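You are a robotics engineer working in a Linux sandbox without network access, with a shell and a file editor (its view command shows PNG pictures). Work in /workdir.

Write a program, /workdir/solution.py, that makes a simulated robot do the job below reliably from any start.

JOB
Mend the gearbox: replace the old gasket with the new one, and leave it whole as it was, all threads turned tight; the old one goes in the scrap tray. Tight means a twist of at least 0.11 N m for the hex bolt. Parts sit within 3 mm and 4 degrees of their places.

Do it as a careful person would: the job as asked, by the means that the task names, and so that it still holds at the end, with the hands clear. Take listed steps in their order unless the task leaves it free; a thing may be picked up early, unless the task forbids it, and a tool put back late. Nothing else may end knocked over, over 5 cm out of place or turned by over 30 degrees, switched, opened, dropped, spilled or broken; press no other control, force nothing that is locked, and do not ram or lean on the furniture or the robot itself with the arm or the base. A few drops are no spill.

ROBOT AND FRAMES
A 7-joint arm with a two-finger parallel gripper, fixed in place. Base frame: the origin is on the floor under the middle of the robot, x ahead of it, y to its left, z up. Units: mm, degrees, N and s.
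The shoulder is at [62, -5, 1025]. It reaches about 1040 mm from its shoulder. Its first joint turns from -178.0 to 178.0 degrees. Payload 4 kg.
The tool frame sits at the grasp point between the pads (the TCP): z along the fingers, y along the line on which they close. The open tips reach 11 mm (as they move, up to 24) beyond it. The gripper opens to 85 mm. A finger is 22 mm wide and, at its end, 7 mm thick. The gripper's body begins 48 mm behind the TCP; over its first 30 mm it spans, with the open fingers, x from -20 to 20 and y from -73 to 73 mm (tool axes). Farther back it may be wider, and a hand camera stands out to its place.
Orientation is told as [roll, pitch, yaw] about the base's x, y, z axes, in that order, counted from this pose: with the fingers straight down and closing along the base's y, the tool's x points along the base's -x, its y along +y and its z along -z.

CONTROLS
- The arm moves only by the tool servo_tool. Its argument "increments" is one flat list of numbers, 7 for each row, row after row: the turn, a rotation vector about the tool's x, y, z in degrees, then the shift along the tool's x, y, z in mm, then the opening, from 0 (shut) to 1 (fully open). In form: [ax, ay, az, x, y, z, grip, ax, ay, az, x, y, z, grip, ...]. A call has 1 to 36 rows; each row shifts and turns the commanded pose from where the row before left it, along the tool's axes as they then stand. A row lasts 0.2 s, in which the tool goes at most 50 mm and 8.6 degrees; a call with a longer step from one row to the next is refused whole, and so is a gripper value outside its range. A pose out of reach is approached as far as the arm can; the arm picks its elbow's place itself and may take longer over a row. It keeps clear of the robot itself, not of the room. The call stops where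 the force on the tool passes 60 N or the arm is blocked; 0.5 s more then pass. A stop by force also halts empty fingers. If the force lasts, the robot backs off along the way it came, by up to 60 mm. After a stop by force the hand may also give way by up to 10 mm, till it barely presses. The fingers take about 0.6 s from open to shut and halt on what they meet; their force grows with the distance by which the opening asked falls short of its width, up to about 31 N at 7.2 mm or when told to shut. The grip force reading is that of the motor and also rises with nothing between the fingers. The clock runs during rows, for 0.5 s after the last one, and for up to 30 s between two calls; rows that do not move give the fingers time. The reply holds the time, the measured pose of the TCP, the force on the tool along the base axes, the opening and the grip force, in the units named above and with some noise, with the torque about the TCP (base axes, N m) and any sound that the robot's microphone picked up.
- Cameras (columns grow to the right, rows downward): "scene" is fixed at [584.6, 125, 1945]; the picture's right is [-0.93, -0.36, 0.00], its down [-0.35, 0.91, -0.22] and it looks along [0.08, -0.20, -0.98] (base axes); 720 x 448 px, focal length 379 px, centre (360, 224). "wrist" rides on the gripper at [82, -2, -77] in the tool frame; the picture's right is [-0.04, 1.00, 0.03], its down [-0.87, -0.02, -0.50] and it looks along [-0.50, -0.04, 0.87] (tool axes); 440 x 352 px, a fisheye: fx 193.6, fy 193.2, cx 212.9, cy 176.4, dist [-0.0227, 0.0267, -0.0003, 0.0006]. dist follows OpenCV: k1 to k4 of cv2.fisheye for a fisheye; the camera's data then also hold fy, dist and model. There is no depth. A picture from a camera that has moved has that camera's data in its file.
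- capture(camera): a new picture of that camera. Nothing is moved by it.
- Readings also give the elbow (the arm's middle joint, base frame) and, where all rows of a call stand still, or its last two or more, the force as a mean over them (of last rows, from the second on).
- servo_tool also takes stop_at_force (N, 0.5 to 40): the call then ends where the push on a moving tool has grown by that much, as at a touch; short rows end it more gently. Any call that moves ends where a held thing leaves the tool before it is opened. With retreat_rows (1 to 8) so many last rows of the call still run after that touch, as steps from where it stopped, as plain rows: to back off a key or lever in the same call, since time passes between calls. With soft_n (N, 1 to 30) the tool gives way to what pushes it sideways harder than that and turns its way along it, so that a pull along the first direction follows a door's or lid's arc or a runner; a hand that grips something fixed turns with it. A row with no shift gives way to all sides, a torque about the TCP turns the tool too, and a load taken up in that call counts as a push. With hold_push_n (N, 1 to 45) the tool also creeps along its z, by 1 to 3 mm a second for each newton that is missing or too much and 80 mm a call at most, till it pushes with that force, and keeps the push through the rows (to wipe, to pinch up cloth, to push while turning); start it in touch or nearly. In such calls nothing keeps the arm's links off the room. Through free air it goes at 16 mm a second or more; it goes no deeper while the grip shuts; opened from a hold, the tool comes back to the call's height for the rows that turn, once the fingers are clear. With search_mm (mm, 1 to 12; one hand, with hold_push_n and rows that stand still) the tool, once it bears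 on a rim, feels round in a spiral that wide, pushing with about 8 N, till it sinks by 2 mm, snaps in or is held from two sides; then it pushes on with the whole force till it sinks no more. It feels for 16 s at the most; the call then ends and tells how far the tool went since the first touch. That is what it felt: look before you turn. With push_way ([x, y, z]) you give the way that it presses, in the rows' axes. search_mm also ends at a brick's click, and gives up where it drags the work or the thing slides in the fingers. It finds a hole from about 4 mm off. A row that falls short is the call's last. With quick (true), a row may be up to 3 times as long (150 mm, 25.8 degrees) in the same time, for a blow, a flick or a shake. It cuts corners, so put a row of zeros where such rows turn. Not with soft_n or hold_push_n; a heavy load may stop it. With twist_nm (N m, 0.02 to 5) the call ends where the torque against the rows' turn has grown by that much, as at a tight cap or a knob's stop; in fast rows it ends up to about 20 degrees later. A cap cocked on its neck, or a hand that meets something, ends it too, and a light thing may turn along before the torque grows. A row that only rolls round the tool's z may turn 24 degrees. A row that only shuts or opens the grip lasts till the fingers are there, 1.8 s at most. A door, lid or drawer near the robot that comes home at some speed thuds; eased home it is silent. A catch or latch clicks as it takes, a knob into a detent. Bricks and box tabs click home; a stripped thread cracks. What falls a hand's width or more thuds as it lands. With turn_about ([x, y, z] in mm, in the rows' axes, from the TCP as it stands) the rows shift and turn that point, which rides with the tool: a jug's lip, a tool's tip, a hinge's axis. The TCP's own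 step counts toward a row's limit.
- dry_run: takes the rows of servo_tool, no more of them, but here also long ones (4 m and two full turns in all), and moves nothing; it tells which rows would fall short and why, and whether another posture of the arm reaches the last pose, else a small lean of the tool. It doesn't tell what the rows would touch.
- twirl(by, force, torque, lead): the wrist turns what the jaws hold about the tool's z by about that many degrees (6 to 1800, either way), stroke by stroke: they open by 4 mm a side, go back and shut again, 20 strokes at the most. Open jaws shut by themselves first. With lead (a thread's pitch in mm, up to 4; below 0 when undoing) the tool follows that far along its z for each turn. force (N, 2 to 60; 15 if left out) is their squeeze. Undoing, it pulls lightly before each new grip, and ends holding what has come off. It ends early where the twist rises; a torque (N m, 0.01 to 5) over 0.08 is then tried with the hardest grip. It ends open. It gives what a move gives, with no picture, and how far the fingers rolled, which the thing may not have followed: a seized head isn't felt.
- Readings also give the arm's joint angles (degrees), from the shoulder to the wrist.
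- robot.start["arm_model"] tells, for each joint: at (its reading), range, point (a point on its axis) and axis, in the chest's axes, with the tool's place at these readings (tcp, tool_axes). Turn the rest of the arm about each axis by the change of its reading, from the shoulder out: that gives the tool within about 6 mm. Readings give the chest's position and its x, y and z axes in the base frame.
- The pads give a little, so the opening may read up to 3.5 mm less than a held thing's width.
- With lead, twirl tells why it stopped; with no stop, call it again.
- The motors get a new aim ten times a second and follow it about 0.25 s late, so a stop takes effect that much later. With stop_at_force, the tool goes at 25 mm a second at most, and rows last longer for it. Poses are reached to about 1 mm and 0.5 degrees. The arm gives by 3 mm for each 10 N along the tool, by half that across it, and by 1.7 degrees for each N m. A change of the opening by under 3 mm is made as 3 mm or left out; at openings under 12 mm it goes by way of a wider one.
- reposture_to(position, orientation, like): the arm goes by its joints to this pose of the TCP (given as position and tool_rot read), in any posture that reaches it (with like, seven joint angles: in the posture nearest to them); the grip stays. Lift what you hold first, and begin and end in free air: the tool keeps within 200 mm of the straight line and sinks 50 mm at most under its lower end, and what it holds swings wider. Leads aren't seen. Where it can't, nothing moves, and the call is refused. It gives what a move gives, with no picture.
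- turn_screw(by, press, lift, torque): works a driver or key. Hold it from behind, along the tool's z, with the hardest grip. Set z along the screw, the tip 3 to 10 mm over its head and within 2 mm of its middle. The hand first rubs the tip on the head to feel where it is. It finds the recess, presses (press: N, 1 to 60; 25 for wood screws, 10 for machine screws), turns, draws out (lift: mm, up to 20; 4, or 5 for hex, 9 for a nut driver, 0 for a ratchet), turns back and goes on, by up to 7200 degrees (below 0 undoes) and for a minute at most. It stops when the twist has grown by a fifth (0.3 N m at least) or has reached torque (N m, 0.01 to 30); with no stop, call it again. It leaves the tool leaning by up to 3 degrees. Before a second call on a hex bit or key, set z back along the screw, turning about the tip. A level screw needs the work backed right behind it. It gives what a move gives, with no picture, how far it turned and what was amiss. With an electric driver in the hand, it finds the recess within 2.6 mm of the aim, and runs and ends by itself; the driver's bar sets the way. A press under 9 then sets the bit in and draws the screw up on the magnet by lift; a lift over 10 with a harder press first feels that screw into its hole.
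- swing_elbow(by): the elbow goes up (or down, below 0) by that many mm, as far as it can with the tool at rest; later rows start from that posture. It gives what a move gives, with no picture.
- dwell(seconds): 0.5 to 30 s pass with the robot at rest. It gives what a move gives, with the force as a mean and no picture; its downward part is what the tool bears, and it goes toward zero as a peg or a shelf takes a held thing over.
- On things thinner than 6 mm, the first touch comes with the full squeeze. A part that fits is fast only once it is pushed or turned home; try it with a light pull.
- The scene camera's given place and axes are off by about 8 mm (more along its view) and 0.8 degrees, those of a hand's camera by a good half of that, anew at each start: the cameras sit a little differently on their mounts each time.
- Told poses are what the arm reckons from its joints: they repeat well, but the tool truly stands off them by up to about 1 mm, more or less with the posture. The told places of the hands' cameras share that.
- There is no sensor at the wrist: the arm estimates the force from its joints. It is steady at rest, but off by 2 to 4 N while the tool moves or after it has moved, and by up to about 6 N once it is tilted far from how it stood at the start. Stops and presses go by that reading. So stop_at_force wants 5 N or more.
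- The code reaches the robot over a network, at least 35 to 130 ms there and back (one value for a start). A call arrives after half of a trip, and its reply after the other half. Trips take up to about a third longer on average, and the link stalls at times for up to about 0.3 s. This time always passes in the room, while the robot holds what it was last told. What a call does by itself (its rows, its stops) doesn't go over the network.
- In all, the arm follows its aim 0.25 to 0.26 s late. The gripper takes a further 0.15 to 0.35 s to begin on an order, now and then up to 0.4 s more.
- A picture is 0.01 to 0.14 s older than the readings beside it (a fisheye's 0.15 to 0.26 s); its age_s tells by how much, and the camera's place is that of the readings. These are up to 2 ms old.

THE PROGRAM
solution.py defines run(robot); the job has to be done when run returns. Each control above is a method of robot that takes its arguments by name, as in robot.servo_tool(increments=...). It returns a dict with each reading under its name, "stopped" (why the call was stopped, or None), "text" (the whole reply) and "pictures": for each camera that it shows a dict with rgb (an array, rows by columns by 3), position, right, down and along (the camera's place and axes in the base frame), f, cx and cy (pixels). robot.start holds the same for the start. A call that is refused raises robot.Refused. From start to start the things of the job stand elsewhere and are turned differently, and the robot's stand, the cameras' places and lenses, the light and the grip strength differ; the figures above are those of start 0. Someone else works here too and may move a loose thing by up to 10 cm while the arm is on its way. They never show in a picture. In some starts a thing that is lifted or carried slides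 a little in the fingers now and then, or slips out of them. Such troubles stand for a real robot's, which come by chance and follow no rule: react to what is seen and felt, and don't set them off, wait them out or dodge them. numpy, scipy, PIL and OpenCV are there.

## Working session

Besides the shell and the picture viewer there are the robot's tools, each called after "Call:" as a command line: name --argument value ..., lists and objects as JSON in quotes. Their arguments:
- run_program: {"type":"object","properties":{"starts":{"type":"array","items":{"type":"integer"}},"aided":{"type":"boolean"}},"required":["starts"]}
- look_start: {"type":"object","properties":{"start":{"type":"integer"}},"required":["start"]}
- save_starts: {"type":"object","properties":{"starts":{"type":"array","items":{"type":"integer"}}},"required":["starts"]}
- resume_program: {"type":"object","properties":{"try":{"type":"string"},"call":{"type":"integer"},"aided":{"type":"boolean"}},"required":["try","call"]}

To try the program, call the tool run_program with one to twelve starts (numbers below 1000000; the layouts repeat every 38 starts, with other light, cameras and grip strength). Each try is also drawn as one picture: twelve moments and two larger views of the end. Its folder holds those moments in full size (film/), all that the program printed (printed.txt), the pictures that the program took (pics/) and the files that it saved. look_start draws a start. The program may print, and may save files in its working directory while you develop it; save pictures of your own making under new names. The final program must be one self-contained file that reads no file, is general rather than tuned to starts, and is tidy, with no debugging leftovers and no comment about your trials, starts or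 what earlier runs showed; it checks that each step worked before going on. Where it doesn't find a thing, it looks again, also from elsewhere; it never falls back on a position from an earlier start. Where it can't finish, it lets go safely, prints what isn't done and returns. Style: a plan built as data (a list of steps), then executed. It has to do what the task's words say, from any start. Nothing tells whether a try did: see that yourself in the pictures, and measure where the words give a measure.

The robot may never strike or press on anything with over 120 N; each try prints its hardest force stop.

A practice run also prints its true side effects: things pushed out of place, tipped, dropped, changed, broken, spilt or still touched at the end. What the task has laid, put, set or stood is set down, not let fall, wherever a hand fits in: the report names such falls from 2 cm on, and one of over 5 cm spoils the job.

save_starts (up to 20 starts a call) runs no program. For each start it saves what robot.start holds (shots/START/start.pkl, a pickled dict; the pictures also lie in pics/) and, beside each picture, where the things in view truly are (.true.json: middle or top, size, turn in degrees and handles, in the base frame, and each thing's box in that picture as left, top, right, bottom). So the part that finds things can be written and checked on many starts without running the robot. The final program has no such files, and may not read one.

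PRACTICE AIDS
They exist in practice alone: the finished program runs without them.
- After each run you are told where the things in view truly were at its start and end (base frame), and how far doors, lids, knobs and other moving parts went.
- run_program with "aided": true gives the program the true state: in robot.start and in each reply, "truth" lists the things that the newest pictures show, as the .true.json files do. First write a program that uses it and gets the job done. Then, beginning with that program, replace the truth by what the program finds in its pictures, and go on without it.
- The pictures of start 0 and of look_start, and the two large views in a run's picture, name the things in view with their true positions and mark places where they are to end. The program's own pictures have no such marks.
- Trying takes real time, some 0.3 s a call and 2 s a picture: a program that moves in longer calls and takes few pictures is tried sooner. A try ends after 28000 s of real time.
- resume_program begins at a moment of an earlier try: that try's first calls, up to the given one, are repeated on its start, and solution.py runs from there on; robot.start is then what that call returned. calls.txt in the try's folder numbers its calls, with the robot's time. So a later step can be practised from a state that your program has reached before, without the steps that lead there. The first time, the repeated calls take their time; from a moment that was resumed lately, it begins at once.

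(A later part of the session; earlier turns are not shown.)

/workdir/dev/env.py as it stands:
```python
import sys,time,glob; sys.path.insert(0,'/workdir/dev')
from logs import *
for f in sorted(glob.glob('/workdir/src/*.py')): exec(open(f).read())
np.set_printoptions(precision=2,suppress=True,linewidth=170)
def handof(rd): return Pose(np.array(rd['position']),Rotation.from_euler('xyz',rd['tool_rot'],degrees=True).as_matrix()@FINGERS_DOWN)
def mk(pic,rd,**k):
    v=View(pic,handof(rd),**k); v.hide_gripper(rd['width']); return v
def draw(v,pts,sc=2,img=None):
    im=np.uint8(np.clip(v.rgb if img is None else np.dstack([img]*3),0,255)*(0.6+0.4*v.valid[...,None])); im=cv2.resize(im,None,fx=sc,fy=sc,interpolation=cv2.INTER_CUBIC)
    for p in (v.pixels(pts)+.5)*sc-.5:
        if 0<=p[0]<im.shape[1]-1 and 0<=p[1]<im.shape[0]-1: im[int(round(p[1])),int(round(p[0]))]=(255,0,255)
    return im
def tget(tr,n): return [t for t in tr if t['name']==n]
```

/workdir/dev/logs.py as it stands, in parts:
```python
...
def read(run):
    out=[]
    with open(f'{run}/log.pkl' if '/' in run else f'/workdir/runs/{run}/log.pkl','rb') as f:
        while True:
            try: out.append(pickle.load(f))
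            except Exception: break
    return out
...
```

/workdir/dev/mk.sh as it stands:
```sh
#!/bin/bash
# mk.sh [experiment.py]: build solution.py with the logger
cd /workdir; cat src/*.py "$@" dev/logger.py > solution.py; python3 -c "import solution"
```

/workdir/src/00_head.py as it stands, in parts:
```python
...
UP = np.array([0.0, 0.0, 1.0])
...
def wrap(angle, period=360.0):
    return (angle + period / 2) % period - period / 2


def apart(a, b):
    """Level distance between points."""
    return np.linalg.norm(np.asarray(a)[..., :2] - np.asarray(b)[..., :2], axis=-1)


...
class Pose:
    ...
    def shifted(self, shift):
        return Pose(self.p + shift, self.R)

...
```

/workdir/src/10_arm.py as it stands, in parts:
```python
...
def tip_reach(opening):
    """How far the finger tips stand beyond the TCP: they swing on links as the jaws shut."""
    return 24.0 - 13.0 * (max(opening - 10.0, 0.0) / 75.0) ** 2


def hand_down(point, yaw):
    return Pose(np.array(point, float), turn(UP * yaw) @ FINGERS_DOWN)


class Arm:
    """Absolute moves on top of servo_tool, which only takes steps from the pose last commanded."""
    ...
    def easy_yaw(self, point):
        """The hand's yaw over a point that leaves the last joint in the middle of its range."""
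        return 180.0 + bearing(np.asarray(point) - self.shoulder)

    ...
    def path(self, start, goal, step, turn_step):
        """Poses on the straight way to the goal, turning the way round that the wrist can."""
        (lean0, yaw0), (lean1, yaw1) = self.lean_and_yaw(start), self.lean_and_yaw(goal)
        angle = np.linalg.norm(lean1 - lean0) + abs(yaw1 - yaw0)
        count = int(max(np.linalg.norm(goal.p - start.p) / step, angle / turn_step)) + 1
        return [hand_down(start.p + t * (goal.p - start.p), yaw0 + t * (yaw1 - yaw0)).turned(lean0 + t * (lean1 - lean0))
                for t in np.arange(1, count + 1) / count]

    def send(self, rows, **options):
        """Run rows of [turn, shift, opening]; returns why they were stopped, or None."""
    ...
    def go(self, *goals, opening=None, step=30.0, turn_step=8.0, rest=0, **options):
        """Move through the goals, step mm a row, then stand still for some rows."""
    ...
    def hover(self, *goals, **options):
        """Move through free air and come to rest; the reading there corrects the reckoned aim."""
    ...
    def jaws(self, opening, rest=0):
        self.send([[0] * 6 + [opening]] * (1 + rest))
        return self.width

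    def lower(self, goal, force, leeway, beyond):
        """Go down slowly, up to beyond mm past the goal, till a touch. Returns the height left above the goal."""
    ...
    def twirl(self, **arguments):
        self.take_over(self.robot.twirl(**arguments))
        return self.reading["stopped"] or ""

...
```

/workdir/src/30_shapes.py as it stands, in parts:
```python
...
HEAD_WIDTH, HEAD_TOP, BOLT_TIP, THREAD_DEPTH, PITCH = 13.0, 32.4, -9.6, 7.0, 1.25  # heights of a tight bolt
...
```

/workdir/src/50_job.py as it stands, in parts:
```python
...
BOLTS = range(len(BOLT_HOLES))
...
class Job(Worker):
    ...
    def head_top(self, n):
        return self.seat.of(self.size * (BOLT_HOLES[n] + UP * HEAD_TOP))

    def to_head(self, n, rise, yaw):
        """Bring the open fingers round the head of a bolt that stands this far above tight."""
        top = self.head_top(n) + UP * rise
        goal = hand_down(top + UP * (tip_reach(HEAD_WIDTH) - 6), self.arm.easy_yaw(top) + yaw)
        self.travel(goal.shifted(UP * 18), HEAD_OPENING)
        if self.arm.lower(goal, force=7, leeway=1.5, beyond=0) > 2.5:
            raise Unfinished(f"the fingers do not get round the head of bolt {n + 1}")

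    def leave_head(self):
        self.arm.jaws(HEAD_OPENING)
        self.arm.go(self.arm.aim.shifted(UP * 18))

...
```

Call:
run_program --starts '[380,381,400,401,402,403,404,406,407,408,409,411]'

```text
start 380: the program ran to its end; ended at 1163 s after 314 calls; force stops 0; side effects: none; picture: runs/071_start380/film.png
truly, at the start (base frame, mm): new gasket middle [578.0, 279.0, 813.0], turned 80.0 degrees; side cover middle [635.0, -43.0, 871.0], turned -85.0 degrees; hex bolt middle [668.0, 24.0, 864.0], turned -63.0 degrees; hex bolt middle [585.0, 17.0, 864.0], turned 89.0 degrees; hex bolt middle [673.0, -93.0, 863.0], turned -85.0 degrees; hex bolt middle [599.0, -99.0, 864.0], turned 83.0 degrees; old gasket middle [623.0, -44.0, 850.0], turned -85.0 degrees; scrap top [642.0, -245.0, 800.0], turned -85.0 degrees; bolt block middle [608.0, 93.0, 816.0], turned 109.0 degrees; gasket rest middle [574.0, 281.0, 804.0], turned -94.0 degrees
truly, at the end (base frame, mm): new gasket middle [623.0, -44.0, 850.0], turned -85.0 degrees; side cover middle [635.0, -42.0, 871.0], turned -85.0 degrees; hex bolt middle [668.0, 24.0, 863.0], turned 46.0 degrees; hex bolt middle [585.0, 17.0, 863.0], turned -142.0 degrees; hex bolt middle [673.0, -93.0, 863.0], turned 64.0 degrees; hex bolt middle [599.0, -99.0, 863.0], turned -137.0 degrees; old gasket middle [638.0, -245.0, 801.0], turned -86.0 degrees; scrap top [642.0, -245.0, 800.0], turned -85.0 degrees; bolt block middle [608.0, 93.0, 816.0], turned 109.0 degrees; gasket rest middle [574.0, 281.0, 804.0], turned -94.0 degrees; scrap tray middle [642.0, -245.0, 811.0], turned -85.0 degrees
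truly, parts that move: choke lever turns from 0 (shut) to 45 (open) degrees: -0 at the start, -0 to -0 on the way, -0 at the end; fuel tap turns from 0 (shut) to 60 (open) degrees: 0.1 at the start, 0.1 to 0.1 on the way, 0.1 at the end; throttle lever turns from 0 (shut) to 30 (open) degrees: 0 at the start, 0 to 0 on the way, 0 at the end; belt pulley turns from 0 (shut) to 360 (open) degrees: -0 at the start, -0 to -0 on the way, -0 at the end
The gearbox is mended.

start 381: the program ran to its end; ended at 1333 s after 351 calls; force stops 0; side effects: none; picture: runs/071_start381/film.png
truly, at the start (base frame, mm): new gasket middle [599.0, 170.0, 817.0], turned 36.0 degrees; side cover middle [545.0, -154.0, 874.0], turned -93.0 degrees; hex bolt middle [587.0, -94.0, 869.0], turned -132.0 degrees; hex bolt middle [504.0, -89.0, 868.0], turned -59.0 degrees; hex bolt middle [576.0, -209.0, 868.0], turned 84.0 degrees; hex bolt middle [503.0, -205.0, 867.0], turned -178.0 degrees; old gasket middle [534.0, -154.0, 854.0], turned -93.0 degrees; scrap top [561.0, -397.0, 804.0], turned -104.0 degrees; gasket rest middle [581.0, 178.0, 808.0], turned -131.0 degrees; bolt block middle [509.0, 22.0, 816.0], turned -138.0 degrees
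truly, at the end (base frame, mm): new gasket middle [533.0, -154.0, 854.0], turned -93.0 degrees; side cover middle [545.0, -154.0, 874.0], turned -93.0 degrees; hex bolt middle [587.0, -94.0, 867.0], turned 36.0 degrees; hex bolt middle [504.0, -89.0, 867.0], turned 126.0 degrees; hex bolt middle [576.0, -209.0, 867.0], turned -129.0 degrees; hex bolt middle [503.0, -205.0, 867.0], turned -4.0 degrees; old gasket middle [561.0, -397.0, 805.0], turned -104.0 degrees; scrap top [561.0, -397.0, 804.0], turned -104.0 degrees; bolt block middle [509.0, 22.0, 816.0], turned -138.0 degrees; gasket rest middle [581.0, 178.0, 808.0], turned -131.0 degrees
truly, parts that move: throttle lever turns from 0 (shut) to 30 (open) degrees: 0 at the start, 0 to 0 on the way, 0 at the end; choke lever turns from 0 (shut) to 45 (open) degrees: -0 at the start, -0 to -0 on the way, -0 at the end; fuel tap turns from 0 (shut) to 60 (open) degrees: 0.1 at the start, 0.1 to 0.1 on the way, 0.1 at the end; ignition switch turns from 0 (shut) to 90 (open) degrees: 0 at the start, 0 to 0 on the way, 0 at the end
The gearbox is mended.

start 400: the program ran to its end; ended at 1264 s after 328 calls; force stops 0; side effects: none; picture: runs/071_start400/film.png
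truly, at the start (base frame, mm): new gasket middle [761.0, 344.0, 815.0], turned -104.0 degrees; side cover middle [699.0, 8.0, 872.0], turned -92.0 degrees; hex bolt middle [739.0, 70.0, 866.0], turned 45.0 degrees; hex bolt middle [656.0, 72.0, 866.0], turned 93.0 degrees; hex bolt middle [731.0, -46.0, 864.0], turned -92.0 degrees; hex bolt middle [658.0, -44.0, 864.0], turned -92.0 degrees; old gasket middle [687.0, 8.0, 851.0], turned -92.0 degrees; scrap top [724.0, -229.0, 802.0], turned -94.0 degrees
truly, at the end (base frame, mm): new gasket middle [687.0, 8.0, 851.0], turned -92.0 degrees; side cover middle [699.0, 8.0, 872.0], turned -92.0 degrees; hex bolt middle [739.0, 70.0, 864.0], turned 173.0 degrees; hex bolt middle [656.0, 72.0, 864.0], turned 167.0 degrees; hex bolt middle [731.0, -46.0, 864.0], turned 30.0 degrees; hex bolt middle [658.0, -44.0, 864.0], turned -31.0 degrees; old gasket middle [719.0, -227.0, 803.0], turned -94.0 degrees; scrap top [724.0, -229.0, 802.0], turned -94.0 degrees; bolt block middle [728.0, 181.0, 812.0], turned -74.0 degrees
truly, parts that move: fuel tap turns from 0 (shut) to 60 (open) degrees: 0.1 at the start, 0.1 to 0.1 on the way, 0.1 at the end; choke lever turns from 0 (shut) to 45 (open) degrees: -0 at the start, -0 to -0 on the way, -0 at the end; throttle lever turns from 0 (shut) to 30 (open) degrees: 0 at the start, 0 to 0 on the way, 0 at the end; ignition switch turns from 0 (shut) to 90 (open) degrees: 0 at the start, 0 to 0 on the way, 0 at the end
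The gearbox is mended.

start 401: the program ran to its end; ended at 1064 s after 314 calls; force stops 0; side effects: none; picture: runs/071_start401/film.png
truly, at the start (base frame, mm): new gasket middle [707.0, 354.0, 809.0], turned 107.0 degrees; side cover middle [666.0, 33.0, 869.0], turned -90.0 degrees; hex bolt middle [706.0, 98.0, 861.0], turned -90.0 degrees; hex bolt middle [619.0, 99.0, 863.0], turned 83.0 degrees; hex bolt middle [701.0, -22.0, 862.0], turned -27.0 degrees; hex bolt middle [625.0, -22.0, 862.0], turned -169.0 degrees; old gasket middle [654.0, 33.0, 847.0], turned -90.0 degrees; scrap top [703.0, -185.0, 796.0], turned -81.0 degrees
truly, at the end (base frame, mm): new gasket middle [653.0, 33.0, 847.0], turned -90.0 degrees; side cover middle [666.0, 33.0, 869.0], turned -90.0 degrees; hex bolt middle [706.0, 98.0, 861.0], turned 107.0 degrees; hex bolt middle [619.0, 99.0, 861.0], turned -74.0 degrees; hex bolt middle [701.0, -22.0, 861.0], turned 153.0 degrees; hex bolt middle [625.0, -22.0, 861.0], turned 47.0 degrees; old gasket middle [700.0, -184.0, 797.0], turned -81.0 degrees; scrap top [703.0, -185.0, 796.0], turned -81.0 degrees; bolt block middle [638.0, 198.0, 810.0], turned 92.0 degrees; scrap tray middle [703.0, -185.0, 807.0], turned -81.0 degrees
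truly, parts that move: fuel tap turns from 0 (shut) to 60 (open) degrees: 0.1 at the start, 0.1 to 0.1 on the way, 0.1 at the end; choke lever turns from 0 (shut) to 45 (open) degrees: -0 at the start, -0 to -0 on the way, -0 at the end; throttle lever turns from 0 (shut) to 30 (open) degrees: 0 at the start, 0 to 0 on the way, 0 at the end; ignition switch turns from 0 (shut) to 90 (open) degrees: 0 at the start, 0 to 0 on the way, 0 at the end
The gearbox is mended.

start 402: the program ran to its end; ended at 1229 s after 328 calls; force stops 0; side effects: none; picture: runs/071_start402/film.png
truly, at the start (base frame, mm): new gasket middle [743.0, 87.0, 823.0], turned 60.0 degrees; side cover middle [650.0, -188.0, 884.0], turned -97.0 degrees; hex bolt middle [699.0, -126.0, 875.0], turned -97.0 degrees; hex bolt middle [611.0, -116.0, 876.0], turned 142.0 degrees; hex bolt middle [678.0, -248.0, 877.0], turned 16.0 degrees; hex bolt middle [601.0, -239.0, 876.0], turned 158.0 degrees; old gasket middle [638.0, -187.0, 862.0], turned -97.0 degrees; scrap top [633.0, -421.0, 809.0], turned -97.0 degrees
truly, at the end (base frame, mm): new gasket middle [638.0, -187.0, 862.0], turned -97.0 degrees; side cover middle [650.0, -188.0, 884.0], turned -97.0 degrees; hex bolt middle [699.0, -126.0, 875.0], turned 108.0 degrees; hex bolt middle [611.0, -116.0, 875.0], turned -4.0 degrees; hex bolt middle [678.0, -248.0, 875.0], turned -146.0 degrees; hex bolt middle [601.0, -239.0, 875.0], turned 40.0 degrees; old gasket middle [627.0, -420.0, 810.0], turned -97.0 degrees; scrap top [633.0, -421.0, 809.0], turned -97.0 degrees; bolt block middle [654.0, -24.0, 819.0], turned -107.0 degrees; gasket rest middle [746.0, 90.0, 813.0], turned -98.0 degrees
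truly, parts that move: fuel tap turns from 0 (shut) to 60 (open) degrees: 0.1 at the start, 0.1 to 0.1 on the way, 0.1 at the end; choke lever turns from 0 (shut) to 45 (open) degrees: -0 at the start, -0 to -0 on the way, -0 at the end; throttle lever turns from 0 (shut) to 30 (open) degrees: 0 at the start, 0 to 0 on the way, 0 at the end; ignition switch turns from 0 (shut) to 90 (open) degrees: 0 at the start, 0 to 0 on the way, 0 at the end
The gearbox is mended.

start 403: the program ran to its end; ended at 1058 s after 314 calls; force stops 0; side effects: none; picture: runs/071_start403/film.png
truly, at the start (base frame, mm): new gasket middle [553.0, 299.0, 811.0], turned -98.0 degrees; side cover middle [554.0, -6.0, 869.0], turned -85.0 degrees; hex bolt middle [588.0, 62.0, 861.0], turned -85.0 degrees; hex bolt middle [504.0, 55.0, 863.0], turned 12.0 degrees; hex bolt middle [593.0, -56.0, 861.0], turned -85.0 degrees; hex bolt middle [518.0, -62.0, 862.0], turned 70.0 degrees; old gasket middle [542.0, -7.0, 848.0], turned -85.0 degrees; scrap top [641.0, -221.0, 798.0], turned -91.0 degrees; bolt block middle [543.0, 171.0, 808.0], turned -100.0 degrees; gasket rest middle [552.0, 301.0, 802.0], turned -100.0 degrees
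truly, at the end (base frame, mm): new gasket middle [542.0, -6.0, 848.0], turned -85.0 degrees; side cover middle [554.0, -5.0, 869.0], turned -85.0 degrees; hex bolt middle [588.0, 62.0, 861.0], turned -24.0 degrees; hex bolt middle [504.0, 55.0, 861.0], turned 109.0 degrees; hex bolt middle [593.0, -56.0, 861.0], turned -35.0 degrees; hex bolt middle [518.0, -62.0, 861.0], turned 147.0 degrees; old gasket middle [637.0, -220.0, 798.0], turned -90.0 degrees; scrap top [641.0, -221.0, 798.0], turned -91.0 degrees; bolt block middle [543.0, 171.0, 808.0], turned -100.0 degrees; scrap tray middle [641.0, -221.0, 808.0], turned -91.0 degrees; gasket rest middle [552.0, 301.0, 802.0], turned -100.0 degrees
truly, parts that move: choke lever turns from 0 (shut) to 45 (open) degrees: -0 at the start, -0 to -0 on the way, -0 at the end; throttle lever turns from 0 (shut) to 30 (open) degrees: 0 at the start, 0 to 0 on the way, 0 at the end; fuel tap turns from 0 (shut) to 60 (open) degrees: 0.1 at the start, 0.1 to 0.1 on the way, 0.1 at the end; ignition switch turns from 0 (shut) to 90 (open) degrees: 0 at the start, 0 to 0 on the way, 0 at the end
The gearbox is mended.

start 404: the program ran to its end; ended at 1204 s after 332 calls; force stops 0; side effects: none; picture: runs/071_start404/film.png
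truly, at the start (base frame, mm): new gasket middle [717.0, 277.0, 823.0], turned 136.0 degrees; side cover middle [708.0, -66.0, 884.0], turned -91.0 degrees; hex bolt middle [749.0, -1.0, 875.0], turned -91.0 degrees; hex bolt middle [662.0, 1.0, 877.0], turned -99.0 degrees; hex bolt middle [742.0, -122.0, 876.0], turned 157.0 degrees; hex bolt middle [665.0, -120.0, 875.0], turned -91.0 degrees; old gasket middle [696.0, -66.0, 862.0], turned -91.0 degrees; scrap top [701.0, -297.0, 810.0], turned -104.0 degrees; gasket rest middle [714.0, 264.0, 814.0], turned -47.0 degrees
truly, at the end (base frame, mm): new gasket middle [696.0, -66.0, 862.0], turned -91.0 degrees; side cover middle [708.0, -66.0, 883.0], turned -91.0 degrees; hex bolt middle [749.0, -1.0, 875.0], turned -24.0 degrees; hex bolt middle [662.0, 1.0, 875.0], turned -30.0 degrees; hex bolt middle [742.0, -122.0, 875.0], turned -155.0 degrees; hex bolt middle [665.0, -120.0, 875.0], turned -29.0 degrees; old gasket middle [702.0, -296.0, 811.0], turned -104.0 degrees; scrap top [701.0, -297.0, 810.0], turned -104.0 degrees; bolt block middle [757.0, 95.0, 821.0], turned -88.0 degrees
truly, parts that move: fuel tap turns from 0 (shut) to 60 (open) degrees: 0.1 at the start, 0.1 to 0.1 on the way, 0.1 at the end; choke lever turns from 0 (shut) to 45 (open) degrees: -0 at the start, -0 to -0 on the way, -0 at the end; throttle lever turns from 0 (shut) to 30 (open) degrees: 0 at the start, 0 to 0 on the way, 0 at the end; ignition switch turns from 0 (shut) to 90 (open) degrees: 0 at the start, 0 to 0 on the way, 0 at the end
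The gearbox is mended.

start 406: the program ran to its end; ended at 1195 s after 315 calls; force stops 0; side effects: none; picture: runs/071_start406/film.png
truly, at the start (base frame, mm): new gasket middle [665.0, 257.0, 809.0], turned 85.0 degrees; side cover middle [620.0, -60.0, 871.0], turned -88.0 degrees; hex bolt middle [659.0, 7.0, 865.0], turned 101.0 degrees; hex bolt middle [572.0, 5.0, 863.0], turned -88.0 degrees; hex bolt middle [657.0, -114.0, 864.0], turned 55.0 degrees; hex bolt middle [580.0, -116.0, 864.0], turned -164.0 degrees; old gasket middle [608.0, -60.0, 849.0], turned -88.0 degrees; scrap top [613.0, -299.0, 797.0], turned -88.0 degrees; bolt block middle [595.0, 125.0, 807.0], turned -94.0 degrees; gasket rest middle [670.0, 260.0, 801.0], turned -88.0 degrees
truly, at the end (base frame, mm): new gasket middle [608.0, -61.0, 849.0], turned -88.0 degrees; side cover middle [620.0, -60.0, 871.0], turned -88.0 degrees; hex bolt middle [659.0, 7.0, 863.0], turned 65.0 degrees; hex bolt middle [572.0, 5.0, 863.0], turned -50.0 degrees; hex bolt middle [657.0, -114.0, 863.0], turned 110.0 degrees; hex bolt middle [580.0, -116.0, 863.0], turned -67.0 degrees; old gasket middle [609.0, -299.0, 798.0], turned -88.0 degrees; scrap top [613.0, -299.0, 797.0], turned -88.0 degrees; bolt block middle [595.0, 125.0, 807.0], turned -94.0 degrees
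truly, parts that move: choke lever turns from 0 (shut) to 45 (open) degrees: -0 at the start, -0 to -0 on the way, -0 at the end; fuel tap turns from 0 (shut) to 60 (open) degrees: 0.1 at the start, 0.1 to 0.1 on the way, 0.1 at the end; throttle lever turns from 0 (shut) to 30 (open) degrees: 0 at the start, 0 to 0 on the way, 0 at the end; ignition switch turns from 0 (shut) to 90 (open) degrees: 0 at the start, 0 to 0 on the way, 0 at the end
The gearbox is mended.

start 407: the program ran to its end; ended at 1031 s after 314 calls; force stops 0; side effects: none; picture: runs/071_start407/film.png
truly, at the start (base frame, mm): new gasket middle [634.0, 254.0, 807.0], turned 123.0 degrees; side cover middle [581.0, -48.0, 867.0], turned -88.0 degrees; hex bolt middle [618.0, 18.0, 859.0], turned -88.0 degrees; hex bolt middle [533.0, 15.0, 859.0], turned -88.0 degrees; hex bolt middle [617.0, -101.0, 861.0], turned -83.0 degrees; hex bolt middle [543.0, -103.0, 861.0], turned -120.0 degrees; old gasket middle [569.0, -48.0, 846.0], turned -88.0 degrees; scrap top [609.0, -270.0, 795.0], turned -85.0 degrees; scrap tray middle [609.0, -270.0, 806.0], turned -85.0 degrees
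truly, at the end (base frame, mm): new gasket middle [569.0, -48.0, 846.0], turned -88.0 degrees; side cover middle [581.0, -48.0, 867.0], turned -88.0 degrees; hex bolt middle [618.0, 18.0, 859.0], turned 84.0 degrees; hex bolt middle [533.0, 15.0, 859.0], turned 83.0 degrees; hex bolt middle [617.0, -101.0, 859.0], turned 74.0 degrees; hex bolt middle [543.0, -103.0, 859.0], turned 77.0 degrees; old gasket middle [604.0, -270.0, 796.0], turned -86.0 degrees; scrap top [609.0, -270.0, 795.0], turned -85.0 degrees; bolt block middle [584.0, 100.0, 807.0], turned -76.0 degrees; scrap tray middle [609.0, -270.0, 806.0], turned -85.0 degrees; gasket rest middle [635.0, 251.0, 799.0], turned -76.0 degrees
truly, parts that move: choke lever turns from 0 (shut) to 45 (open) degrees: -0 at the start, -0 to -0 on the way, -0 at the end; fuel tap turns from 0 (shut) to 60 (open) degrees: 0.1 at the start, 0.1 to 0.1 on the way, 0.1 at the end; throttle lever turns from 0 (shut) to 30 (open) degrees: 0 at the start, 0 to 0 on the way, 0 at the end; ignition switch turns from 0 (shut) to 90 (open) degrees: 0 at the start, 0 to 0 on the way, 0 at the end
The gearbox is mended.

start 408: the program ran to its end; ended at 1352 s after 350 calls; force stops 0; side effects: none; picture: runs/071_start408/film.png
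truly, at the start (base frame, mm): new gasket middle [681.0, 289.0, 821.0], turned -136.0 degrees; side cover middle [587.0, -48.0, 879.0], turned -95.0 degrees; hex bolt middle [631.0, 13.0, 871.0], turned -95.0 degrees; hex bolt middle [547.0, 20.0, 872.0], turned 170.0 degrees; hex bolt middle [616.0, -104.0, 872.0], turned -121.0 degrees; hex bolt middle [542.0, -98.0, 873.0], turned 99.0 degrees; old gasket middle [575.0, -47.0, 858.0], turned -95.0 degrees; scrap top [648.0, -266.0, 807.0], turned -95.0 degrees
truly, at the end (base frame, mm): new gasket middle [575.0, -47.0, 858.0], turned -95.0 degrees; side cover middle [587.0, -48.0, 879.0], turned -95.0 degrees; hex bolt middle [631.0, 13.0, 871.0], turned 61.0 degrees; hex bolt middle [547.0, 20.0, 871.0], turned -53.0 degrees; hex bolt middle [616.0, -104.0, 871.0], turned 78.0 degrees; hex bolt middle [542.0, -98.0, 871.0], turned -46.0 degrees; old gasket middle [650.0, -266.0, 808.0], turned -96.0 degrees; scrap top [648.0, -266.0, 808.0], turned -95.0 degrees; bolt block middle [630.0, 151.0, 818.0], turned -122.0 degrees; scrap tray middle [648.0, -266.0, 818.0], turned -95.0 degrees
truly, parts that move: choke lever turns from 0 (shut) to 45 (open) degrees: -0 at the start, -0 to -0 on the way, -0 at the end; fuel tap turns from 0 (shut) to 60 (open) degrees: 0.1 at the start, 0.1 to 0.1 on the way, 0.1 at the end; throttle lever turns from 0 (shut) to 30 (open) degrees: 0 at the start, 0 to 0 on the way, 0 at the end; ignition switch turns from 0 (shut) to 90 (open) degrees: 0 at the start, 0 to 0 on the way, 0 at the end; starter lever turns from 0 (shut) to 90 (open) degrees: -0 at the start, -0 to -0 on the way, -0 at the end
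The gearbox is mended.

start 409: the program ran to its end; ended at 1170 s after 334 calls; force stops 0; side effects: none; picture: runs/071_start409/film.png
truly, at the start (base frame, mm): new gasket middle [591.0, 383.0, 819.0], turned 127.0 degrees; side cover middle [541.0, 78.0, 877.0], turned -86.0 degrees; hex bolt middle [575.0, 145.0, 870.0], turned 117.0 degrees; hex bolt middle [491.0, 139.0, 871.0], turned 166.0 degrees; hex bolt middle [578.0, 27.0, 871.0], turned 53.0 degrees; hex bolt middle [504.0, 22.0, 871.0], turned 165.0 degrees; old gasket middle [529.0, 77.0, 856.0], turned -86.0 degrees; scrap top [577.0, -149.0, 806.0], turned -77.0 degrees; bolt block middle [583.0, 233.0, 818.0], turned -64.0 degrees; gasket rest middle [601.0, 385.0, 810.0], turned -74.0 degrees
truly, at the end (base frame, mm): new gasket middle [529.0, 77.0, 856.0], turned -86.0 degrees; side cover middle [541.0, 78.0, 877.0], turned -86.0 degrees; hex bolt middle [575.0, 145.0, 869.0], turned -117.0 degrees; hex bolt middle [491.0, 139.0, 869.0], turned -11.0 degrees; hex bolt middle [578.0, 27.0, 869.0], turned -157.0 degrees; hex bolt middle [504.0, 22.0, 869.0], turned -55.0 degrees; old gasket middle [578.0, -149.0, 806.0], turned -77.0 degrees; scrap top [577.0, -149.0, 806.0], turned -77.0 degrees; scrap tray middle [577.0, -149.0, 816.0], turned -77.0 degrees; bolt block middle [583.0, 233.0, 818.0], turned -64.0 degrees
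truly, parts that move: throttle lever turns from 0 (shut) to 30 (open) degrees: 0 at the start, 0 to 0 on the way, 0 at the end; choke lever turns from 0 (shut) to 45 (open) degrees: -0 at the start, -0 to -0 on the way, -0 at the end; fuel tap turns from 0 (shut) to 60 (open) degrees: 0.1 at the start, 0.1 to 0.1 on the way, 0.1 at the end; ignition switch turns from 0 (shut) to 90 (open) degrees: 0 at the start, 0 to 0 on the way, 0 at the end
The gearbox is mended.

start 411: the program ran to its end; ended at 1228 s after 333 calls; force stops 0; side effects: none; picture: runs/071_start411/film.png
truly, at the start (base frame, mm): new gasket middle [656.0, 276.0, 820.0], turned 102.0 degrees; side cover middle [606.0, -8.0, 877.0], turned -93.0 degrees; hex bolt middle [648.0, 53.0, 870.0], turned 100.0 degrees; hex bolt middle [565.0, 58.0, 870.0], turned 41.0 degrees; hex bolt middle [636.0, -63.0, 870.0], turned -93.0 degrees; hex bolt middle [563.0, -59.0, 870.0], turned 143.0 degrees; old gasket middle [594.0, -7.0, 857.0], turned -93.0 degrees; scrap top [632.0, -227.0, 806.0], turned -91.0 degrees; scrap tray middle [632.0, -227.0, 817.0], turned -91.0 degrees; bolt block middle [620.0, 132.0, 819.0], turned -108.0 degrees
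truly, at the end (base frame, mm): new gasket middle [594.0, -7.0, 857.0], turned -93.0 degrees; side cover middle [606.0, -8.0, 877.0], turned -93.0 degrees; hex bolt middle [648.0, 53.0, 870.0], turned -164.0 degrees; hex bolt middle [565.0, 58.0, 870.0], turned -175.0 degrees; hex bolt middle [636.0, -63.0, 870.0], turned 44.0 degrees; hex bolt middle [563.0, -59.0, 870.0], turned 96.0 degrees; old gasket middle [634.0, -227.0, 807.0], turned -91.0 degrees; scrap top [632.0, -227.0, 806.0], turned -91.0 degrees; bolt block middle [620.0, 132.0, 819.0], turned -108.0 degrees; scrap tray middle [632.0, -227.0, 817.0], turned -91.0 degrees
truly, parts that move: choke lever turns from 0 (shut) to 45 (open) degrees: -0 at the start, -0 to -0 on the way, -0 at the end; fuel tap turns from 0 (shut) to 60 (open) degrees: 0.1 at the start, 0.1 to 0.1 on the way, 0.1 at the end; throttle lever turns from 0 (shut) to 30 (open) degrees: 0 at the start, 0 to 0 on the way, 0 at the end; ignition switch turns from 0 (shut) to 90 (open) degrees: 0 at the start, 0 to 0 on the way, 0 at the end
The gearbox is mended.
```

```bash
cd /workdir && cp solution.py final_v1.py && tail -2 runs/071_start407/calls.txt | cut -c1-150 && cat src/00_head.py src/10_arm.py > solution.py && cat >> solution.py <<'F'
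def run(robot):
    robot.start['arm_model']=dict(point=[[62,-5,0],[62,-5,0],[0,0,0],[62,-5,420.9],[0,0,0],[62,-5,735.3]],tcp=[62,-5,735.3+309.5])
    arm=Arm(robot)
    def bolts(): return [t for t in robot.capture(camera='wrist')['truth'] if t['name']=='hex bolt']
    for b in bolts():
        c=np.array(b['centre']); top=c+UP*21*1.03
        def yaw(): return [(round(t['yaw'],1),t['centre'][2]) for t in bolts() if apart(t['centre'],c)<5]
        goal=hand_down(top+UP*(tip_reach(13)-6),arm.easy_yaw(top))
        arm.hover(goal.shifted(UP*60),opening=25); arm.hover(goal.shifted(UP*18)); arm.lower(goal,7,1.5,0)
        print('bolt',b['yaw'],yaw())
        for by,tq in ((60,0.11),(60,0.13),(60,0.22)):
            s=arm.twirl(by=by,force=30,torque=tq,lead=1.25); print('  ',by,tq,s[-32:],arm.reading.get('fingers rolled'),yaw())
        arm.jaws(25); arm.go(arm.aim.shifted(UP*60))
F
```

```text
313 1026.3 s capture
314 1030.9 s servo_tool
```

Call:
resume_program --try "071_start407" --call 314 --aided true

```text
start 407: the program ran to its end; ended at 1227 s after 49 calls; force stops 0; side effects: none; picture: runs/072_start407/film.png
truly, at the start (base frame, mm): new gasket middle [634.0, 254.0, 807.0], turned 123.0 degrees; side cover middle [581.0, -48.0, 867.0], turned -88.0 degrees; hex bolt middle [618.0, 18.0, 859.0], turned -88.0 degrees; hex bolt middle [533.0, 15.0, 859.0], turned -88.0 degrees; hex bolt middle [617.0, -101.0, 861.0], turned -83.0 degrees; hex bolt middle [543.0, -103.0, 861.0], turned -120.0 degrees; old gasket middle [569.0, -48.0, 846.0], turned -88.0 degrees; scrap top [609.0, -270.0, 795.0], turned -85.0 degrees; scrap tray middle [609.0, -270.0, 806.0], turned -85.0 degrees
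truly, at the end (base frame, mm): new gasket middle [569.0, -48.0, 846.0], turned -88.0 degrees; side cover middle [581.0, -48.0, 867.0], turned -88.0 degrees; hex bolt middle [618.0, 18.0, 859.0], turned 81.0 degrees; hex bolt middle [533.0, 15.0, 859.0], turned 78.0 degrees; hex bolt middle [617.0, -101.0, 859.0], turned 71.0 degrees; hex bolt middle [543.0, -103.0, 859.0], turned 69.0 degrees; old gasket middle [604.0, -270.0, 796.0], turned -86.0 degrees; scrap top [609.0, -270.0, 795.0], turned -85.0 degrees; scrap tray middle [609.0, -270.0, 806.0], turned -85.0 degrees; bolt block middle [584.0, 100.0, 807.0], turned -76.0 degrees; gasket rest middle [635.0, 251.0, 799.0], turned -76.0 degrees
truly, parts that move: choke lever turns from 0 (shut) to 45 (open) degrees: -0 at the start, -0 to -0 on the way, -0 at the end; fuel tap turns from 0 (shut) to 60 (open) degrees: 0.1 at the start, 0.1 to 0.1 on the way, 0.1 at the end; throttle lever turns from 0 (shut) to 30 (open) degrees: 0 at the start, 0 to 0 on the way, 0 at the end
bolt 84.0 [(84.0, 859.0)]
   60 0.11 ist rose to the torque asked for 0.0 [(84.0, 859.0)]
   60 0.13 ist rose to the torque asked for 0.0 [(84.0, 859.0)]
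   60 0.22  60.0 [(81.0, 859.0)]
bolt 83.0 [(83.0, 859.0)]
   60 0.11 ist rose to the torque asked for 43.0 [(80.0, 859.0)]
   60 0.13 ist rose to the torque asked for 2.0 [(78.0, 859.0)]
   60 0.22 ist rose to the torque asked for 2.0 [(78.0, 859.0)]
bolt 74.0 [(74.0, 859.0)]
   60 0.11 ist rose to the torque asked for 36.0 [(73.0, 859.0)]
   60 0.13 ist rose to the torque asked for 1.0 [(71.0, 859.0)]
   60 0.22  60.0 [(71.0, 859.0)]
bolt 77.0 [(77.0, 859.0)]
   60 0.11  60.0 [(70.0, 859.0)]
   60 0.13 ist rose to the torque asked for 2.0 [(69.0, 859.0)]
   60 0.22  60.0 [(69.0, 859.0)]
```

```bash
cd /workdir && cp final_v1.py solution.py; for d in runs/0[01]*; do n=$(grep -c twirl $d/calls.txt); [ "$n" -gt 0 ] && echo "$d twirls=$n lines=$(wc -l < $d/printed.txt)"; done | head -30
```

```text
runs/006_start0 twirls=3 lines=44
runs/015_start0 twirls=7 lines=23
runs/016_start0 twirls=7 lines=28
runs/017_start0 twirls=11 lines=37
runs/019_start10 twirls=1 lines=4
runs/019_start12 twirls=2 lines=1
runs/019_start20 twirls=1 lines=4
runs/019_start21 twirls=3 lines=5
runs/019_start24 twirls=4 lines=4
runs/019_start8 twirls=1 lines=4
runs/019_start9 twirls=4 lines=4grep: runs/002_start1/calls.txt: No such file or directory
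bash: [: : integer expected
```

```bash
cd /workdir && for r in 015 016 017; do echo == $r; cut -c1-200 runs/${r}_start0/printed.txt | head -38; done
```

```text
== 015
| bolt 155.0 890.0 {}
stroke t 678.6 905.1 -64.8 Fz 0.4 Tz -0.03 w 12.4 stopped in row 5: the torque grew by the amount asked; the commanded pose is now the measured one [] | bolt 116.0 890.0 
twirl t 690.9 904.6 115.4 Fz -1.5 Tz -0.13 w 19.2  [('fingers rolled', 120.0)] | bolt -5.0 890.0 
t: 690.9
position: [668.2, 24.9, 904.6]
tool_rot: [-0.1, 0.0, 115.4]
contact_force: [0.4, 0.4, -1.5]
mean force: [0.47, 0.52, -1.56]
ft_torque: [-0.02, 0.14, -0.13]
width: 19.2
gripper_force: 0.1
joint angles: [10.0, 47.6, 17.3, 61.1, -13.3, 73.0, -58.7]
elbow: [368.1, 48.1, 1306.8]
chest position: [-0.0, -0.0, 1024.5]
chest axes: [[1.0, 0.0, 0.0], [0.0, 1.0, 0.0], [0.0, 0.0, 1.0]]
fingers rolled: 120.0
strokes: 2
twirl t 756.4 902.2 -15.9 Fz -0.6 Tz -0.08 w 19.2  [('fingers rolled', 890.0)] | bolt 165.0 888.0 
twirl t 827.0 899.1 -15.9 Fz -0.7 Tz -0.08 w 19.2  [('fingers rolled', 900.0)] | bolt -16.0 885.0 
twirl t 863.2 898.5 178.1 Fz 0.0 Tz -0.1 w 19.2 the twist at the wrist rose to the torque asked for [('fingers rolled', 219.0)] | bolt 120.0 884.0 
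twirl 0.3 t 872.8 898.4 58.2 Fz -1.2 Tz -0.07 w 19.2  [('fingers rolled', 120.0)] | bolt 119.0 884.0 
twirl 0.5 t 889.0 898.3 -1.6 Fz -2.1 Tz -0.05 w 19.2  [('fingers rolled', 120.0)] | bolt 119.0 884.0 
twirl 1.0 t 910.4 898.2 -1.8 Fz -1.2 Tz -0.02 w 19.2  [('fingers rolled', 120.0)] | bolt 118.0 884.0 
== 016
| bolt -5.0 890.0
stroke 916.3 903.9 -29.8 Tz -0.03 w 14.0 30.5   | bolt -11.0 890.0
stroke 927.9 903.7 -29.7 Tz -0.14 w 12.4 30.8   | bolt 31.0 889.0
stroke 939.1 902.8 -29.5 Tz -0.08 w 12.4 30.4   | bolt 91.0 888.0
stroke 950.3 901.9 -29.7 Tz -0.03 w 12.4 31.3   | bolt 150.0 887.0
stroke 961.5 900.8 -29.8 Tz 0.01 w 12.4 30.6   | bolt -150.0 886.0
stroke 972.8 899.7 -30.0 Tz -0.15 w 12.4 30.4   | bolt -90.0 885.0
step 980.9 900.0 -97.8 Tz -0.17 w 12.4 30.7   | bolt -98.0 885.0
step 981.8 900.0 -105.9 Tz -0.16 w 12.4 30.4   | bolt -106.0 885.0
step 982.6 900.0 -113.8 Tz -0.03 w 12.4 30.9   | bolt -114.0 885.0
step 983.5 900.0 -121.9 Tz -0.14 w 12.4 30.8   | bolt -122.0 885.0
step 984.3 899.9 -129.7 Tz -0.14 w 12.4 31.0   | bolt -130.0 885.0
step 985.1 899.9 -137.9 Tz 0.02 w 12.4 31.2   | bolt -138.0 885.0
step 986.0 899.9 -145.7 Tz -0.07 w 12.4 30.5   | bolt -146.0 885.0
step 986.8 899.9 -153.8 Tz -0.16 w 12.4 30.6   | bolt -154.0 885.0
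step 987.6 899.8 -161.7 Tz 0.05 w 12.4 30.5   | bolt -162.0 885.0
step 988.5 899.8 -169.8 Tz -0.04 w 12.4 30.6   | bolt -170.0 885.0
step 989.3 899.8 -178.0 Tz 0.03 w 12.4 30.7   | bolt -178.0 885.0
step 990.2 899.8 174.1 Tz -0.04 w 12.4 30.8   | bolt 174.0 885.0
step 991.0 899.7 166.1 Tz -0.03 w 12.4 30.7   | bolt 166.0 885.0
step 991.9 899.7 158.1 Tz -0.03 w 12.4 30.5   | bolt 158.0 885.0
step 992.7 899.7 150.2 Tz -0.02 w 12.4 30.9   | bolt 150.0 885.0
step 993.5 899.7 142.1 Tz -0.07 w 12.4 30.9   | bolt 142.0 885.0
step 994.4 899.7 134.0 Tz -0.16 w 12.4 30.8   | bolt 134.0 884.0
step 995.2 899.6 126.1 Tz 0.01 w 12.4 31.0   | bolt 126.0 884.0
step 996.0 899.6 118.0 Tz -0.03 w 12.4 30.6   | bolt 118.0 884.0
step 996.9 899.6 110.2 Tz -0.04 w 12.4 31.1   | bolt 110.0 884.0
open 998.3 899.4 110.2 Tz -0.04 w 25.2 0.1   | bolt 110.0 884.0
== 017
step -78.0 Tz 0.04 w 12.4 30.8   | bolt 102.0 884.0
step -85.9 Tz -0.08 w 12.4 30.8   | bolt 94.0 884.0
step -94.2 Tz -0.25 w 12.4 30.8   | bolt 86.0 884.0
step -101.9 Tz -0.11 w 12.4 30.6   | bolt 78.0 884.0
step -110.2 Tz -0.15 w 12.4 30.3   | bolt 70.0 884.0
step -117.9 Tz -0.12 w 12.4 31.1   | bolt 62.0 884.0
step -126.2 Tz -0.09 w 12.4 30.9   | bolt 54.0 884.0
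step -133.8 Tz -0.11 w 12.4 31.2   | bolt 46.0 884.0
step -141.9 Tz 0.01 w 12.4 31.1   | bolt 38.0 884.0
step -150.0 Tz -0.01 w 12.4 31.0   | bolt 30.0 884.0
step -158.1 Tz 0.03 w 12.4 30.7   | bolt 22.0 884.0
step -166.1 Tz -0.11 w 12.4 30.6   | bolt 14.0 884.0
step -174.2 Tz -0.17 w 12.4 30.7   | bolt 6.0 884.0
step 178.2 Tz -0.01 w 12.4 30.4   | bolt -2.0 884.0
step 169.9 Tz -0.08 w 12.4 30.9   | bolt -10.0 884.0
step 162.1 Tz 0.02 w 12.4 30.8   | bolt -18.0 884.0
step 154.1 Tz -0.1 w 12.4 31.0   | bolt -26.0 884.0
step 145.7 Tz -0.01 w 12.4 31.2   | bolt -34.0 884.0
step 138.0 Tz 0.08 w 12.4 30.5   | bolt -42.0 884.0
step 130.2 Tz 0.18 w 12.4 30.6   | bolt -48.0 884.0
step 122.4 Tz 0.1 w 12.8 31.2   | bolt -55.0 884.0
step 114.6 Tz 0.1 w 13.2 30.9   | bolt -58.0 884.0
step 106.0 Tz 0.02 w 13.6 31.0   | bolt -58.0 884.0
step 98.0 Tz 0.18 w 14.0 30.5   | bolt -58.0 884.0
step 90.2 Tz -0.02 w 14.0 30.8   | bolt -58.0 884.0
step 82.2 Tz -0.07 w 14.0 30.5   | bolt -58.0 884.0
step 73.8 Tz -0.04 w 13.6 30.2   | bolt -58.0 884.0
step 65.8 Tz -0.04 w 12.8 30.5   | bolt -58.0 884.0
step 58.4 Tz 0.0 w 12.8 30.6   | bolt -58.0 884.0
step 50.1 Tz 0.16 w 13.6 30.7   | bolt -58.0 884.0
step 42.2 Tz 0.11 w 14.0 30.5   | bolt -59.0 884.0
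step 34.2 Tz 0.15 w 14.0 31.2   | bolt -59.0 884.0
open 34.1 Tz 0.02 w 24.8 0.1   | bolt -59.0 884.0
twirl 0.11 60.0 Tz -0.1 w 21.2 0.1 the twist at the wrist rose to the torque asked for 29.0 | bolt -59.0 884.0
twirl 0.15 57.3 Tz -0.03 w 19.2 0.1 the twist at the wrist rose to the torque asked for 2.0 | bolt -59.0 884.0
twirl 0.20 58.3 Tz -0.02 w 19.2 0.0 the twist at the wrist rose to the torque asked for 57.0 | bolt -59.0 884.0
twirl 0.25 23.4 Tz -0.06 w 19.6 0.0  90.0 | bolt -60.0 884.0
```

```bash
cd /workdir && cat > tmp/t44.py <<'F'
exec(open('/workdir/dev/env.py').read())
import os
out=[]
for d in sorted(glob.glob('/workdir/runs/0[567][0189]_*')):
    if not os.path.exists(d+'/log.pkl'): continue
    f=[r['gripper_force'] for n,kw,r in read(d) if n=='servo_tool' and kw['increments'][-1]==0 and 11<r['width']<15]
    if f: out.append((round(np.median(f),1),int(d.split('start')[1])))
print(*['%s:%.1f'%(b,a) for a,b in sorted(set(out))])
F
python3 tmp/t44.py; cat > tmp/x_tq.py <<'F'


def _probe(job,n):
    arm=job.arm; c=job.head_top(n)
    def yaw():
        tr=arm.robot.capture(camera='wrist')['truth']
        y=[t['yaw'] for t in tr if t['name']=='hex bolt' and apart(t['centre'],c)<5]; k=[t['yaw'] for t in tr if t['name']=='side cover']
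        return int(wrap(k[0]-y[0])) if y and k else None
    job.to_head(n,1.5,0); out=[yaw()]
    for tq in (0.06,0.11,0.16):
        for _ in range(2):
            s=arm.twirl(by=720 if tq==0.06 else 60,force=30,torque=tq,lead=PITCH)
            if s or tq>0.06: break
        out.append('%s%s:%s'%(tq,'' if 'torque asked' in s else '?',yaw()))
    job.leave_head(); job.to_head(n,0,100)
    for _ in range(2):
        arm.send([[0]*7]+[[0,0,8,0,0,0,0]]*15); f=arm.reading['gripper_force']; arm.jaws(25); out.append('wring:%s'%yaw())
    job.leave_head(); print('F%.0f'%f,*out)
PLAN=PLAN[:4]+[('probe',_probe,n) for n in BOLTS]+PLAN[-1:]
F
dev/mk.sh tmp/x_tq.py
```

```text
79:23.8 49:24.7 54:26.7 59:26.7 54:26.8 61:26.8 54:26.9 59:26.9 55:27.8 71:28.8 57:29.7 33:29.8 57:29.8 75:29.8 90:29.8 75:29.9 91:30.8 56:31.7 85:31.7 56:31.8 56:31.9 60:32.8 63:33.8 47:34.8 48:34.8 78:34.8 88:34.8 48:34.9 62:36.8 44:38.8 89:38.9 43:39.7 68:39.7 81:39.7 68:39.8 87:39.8 52:40.8 86:40.8 58:41.8 82:41.8 84:42.7 83:42.8 80:43.9 53:44.8
```

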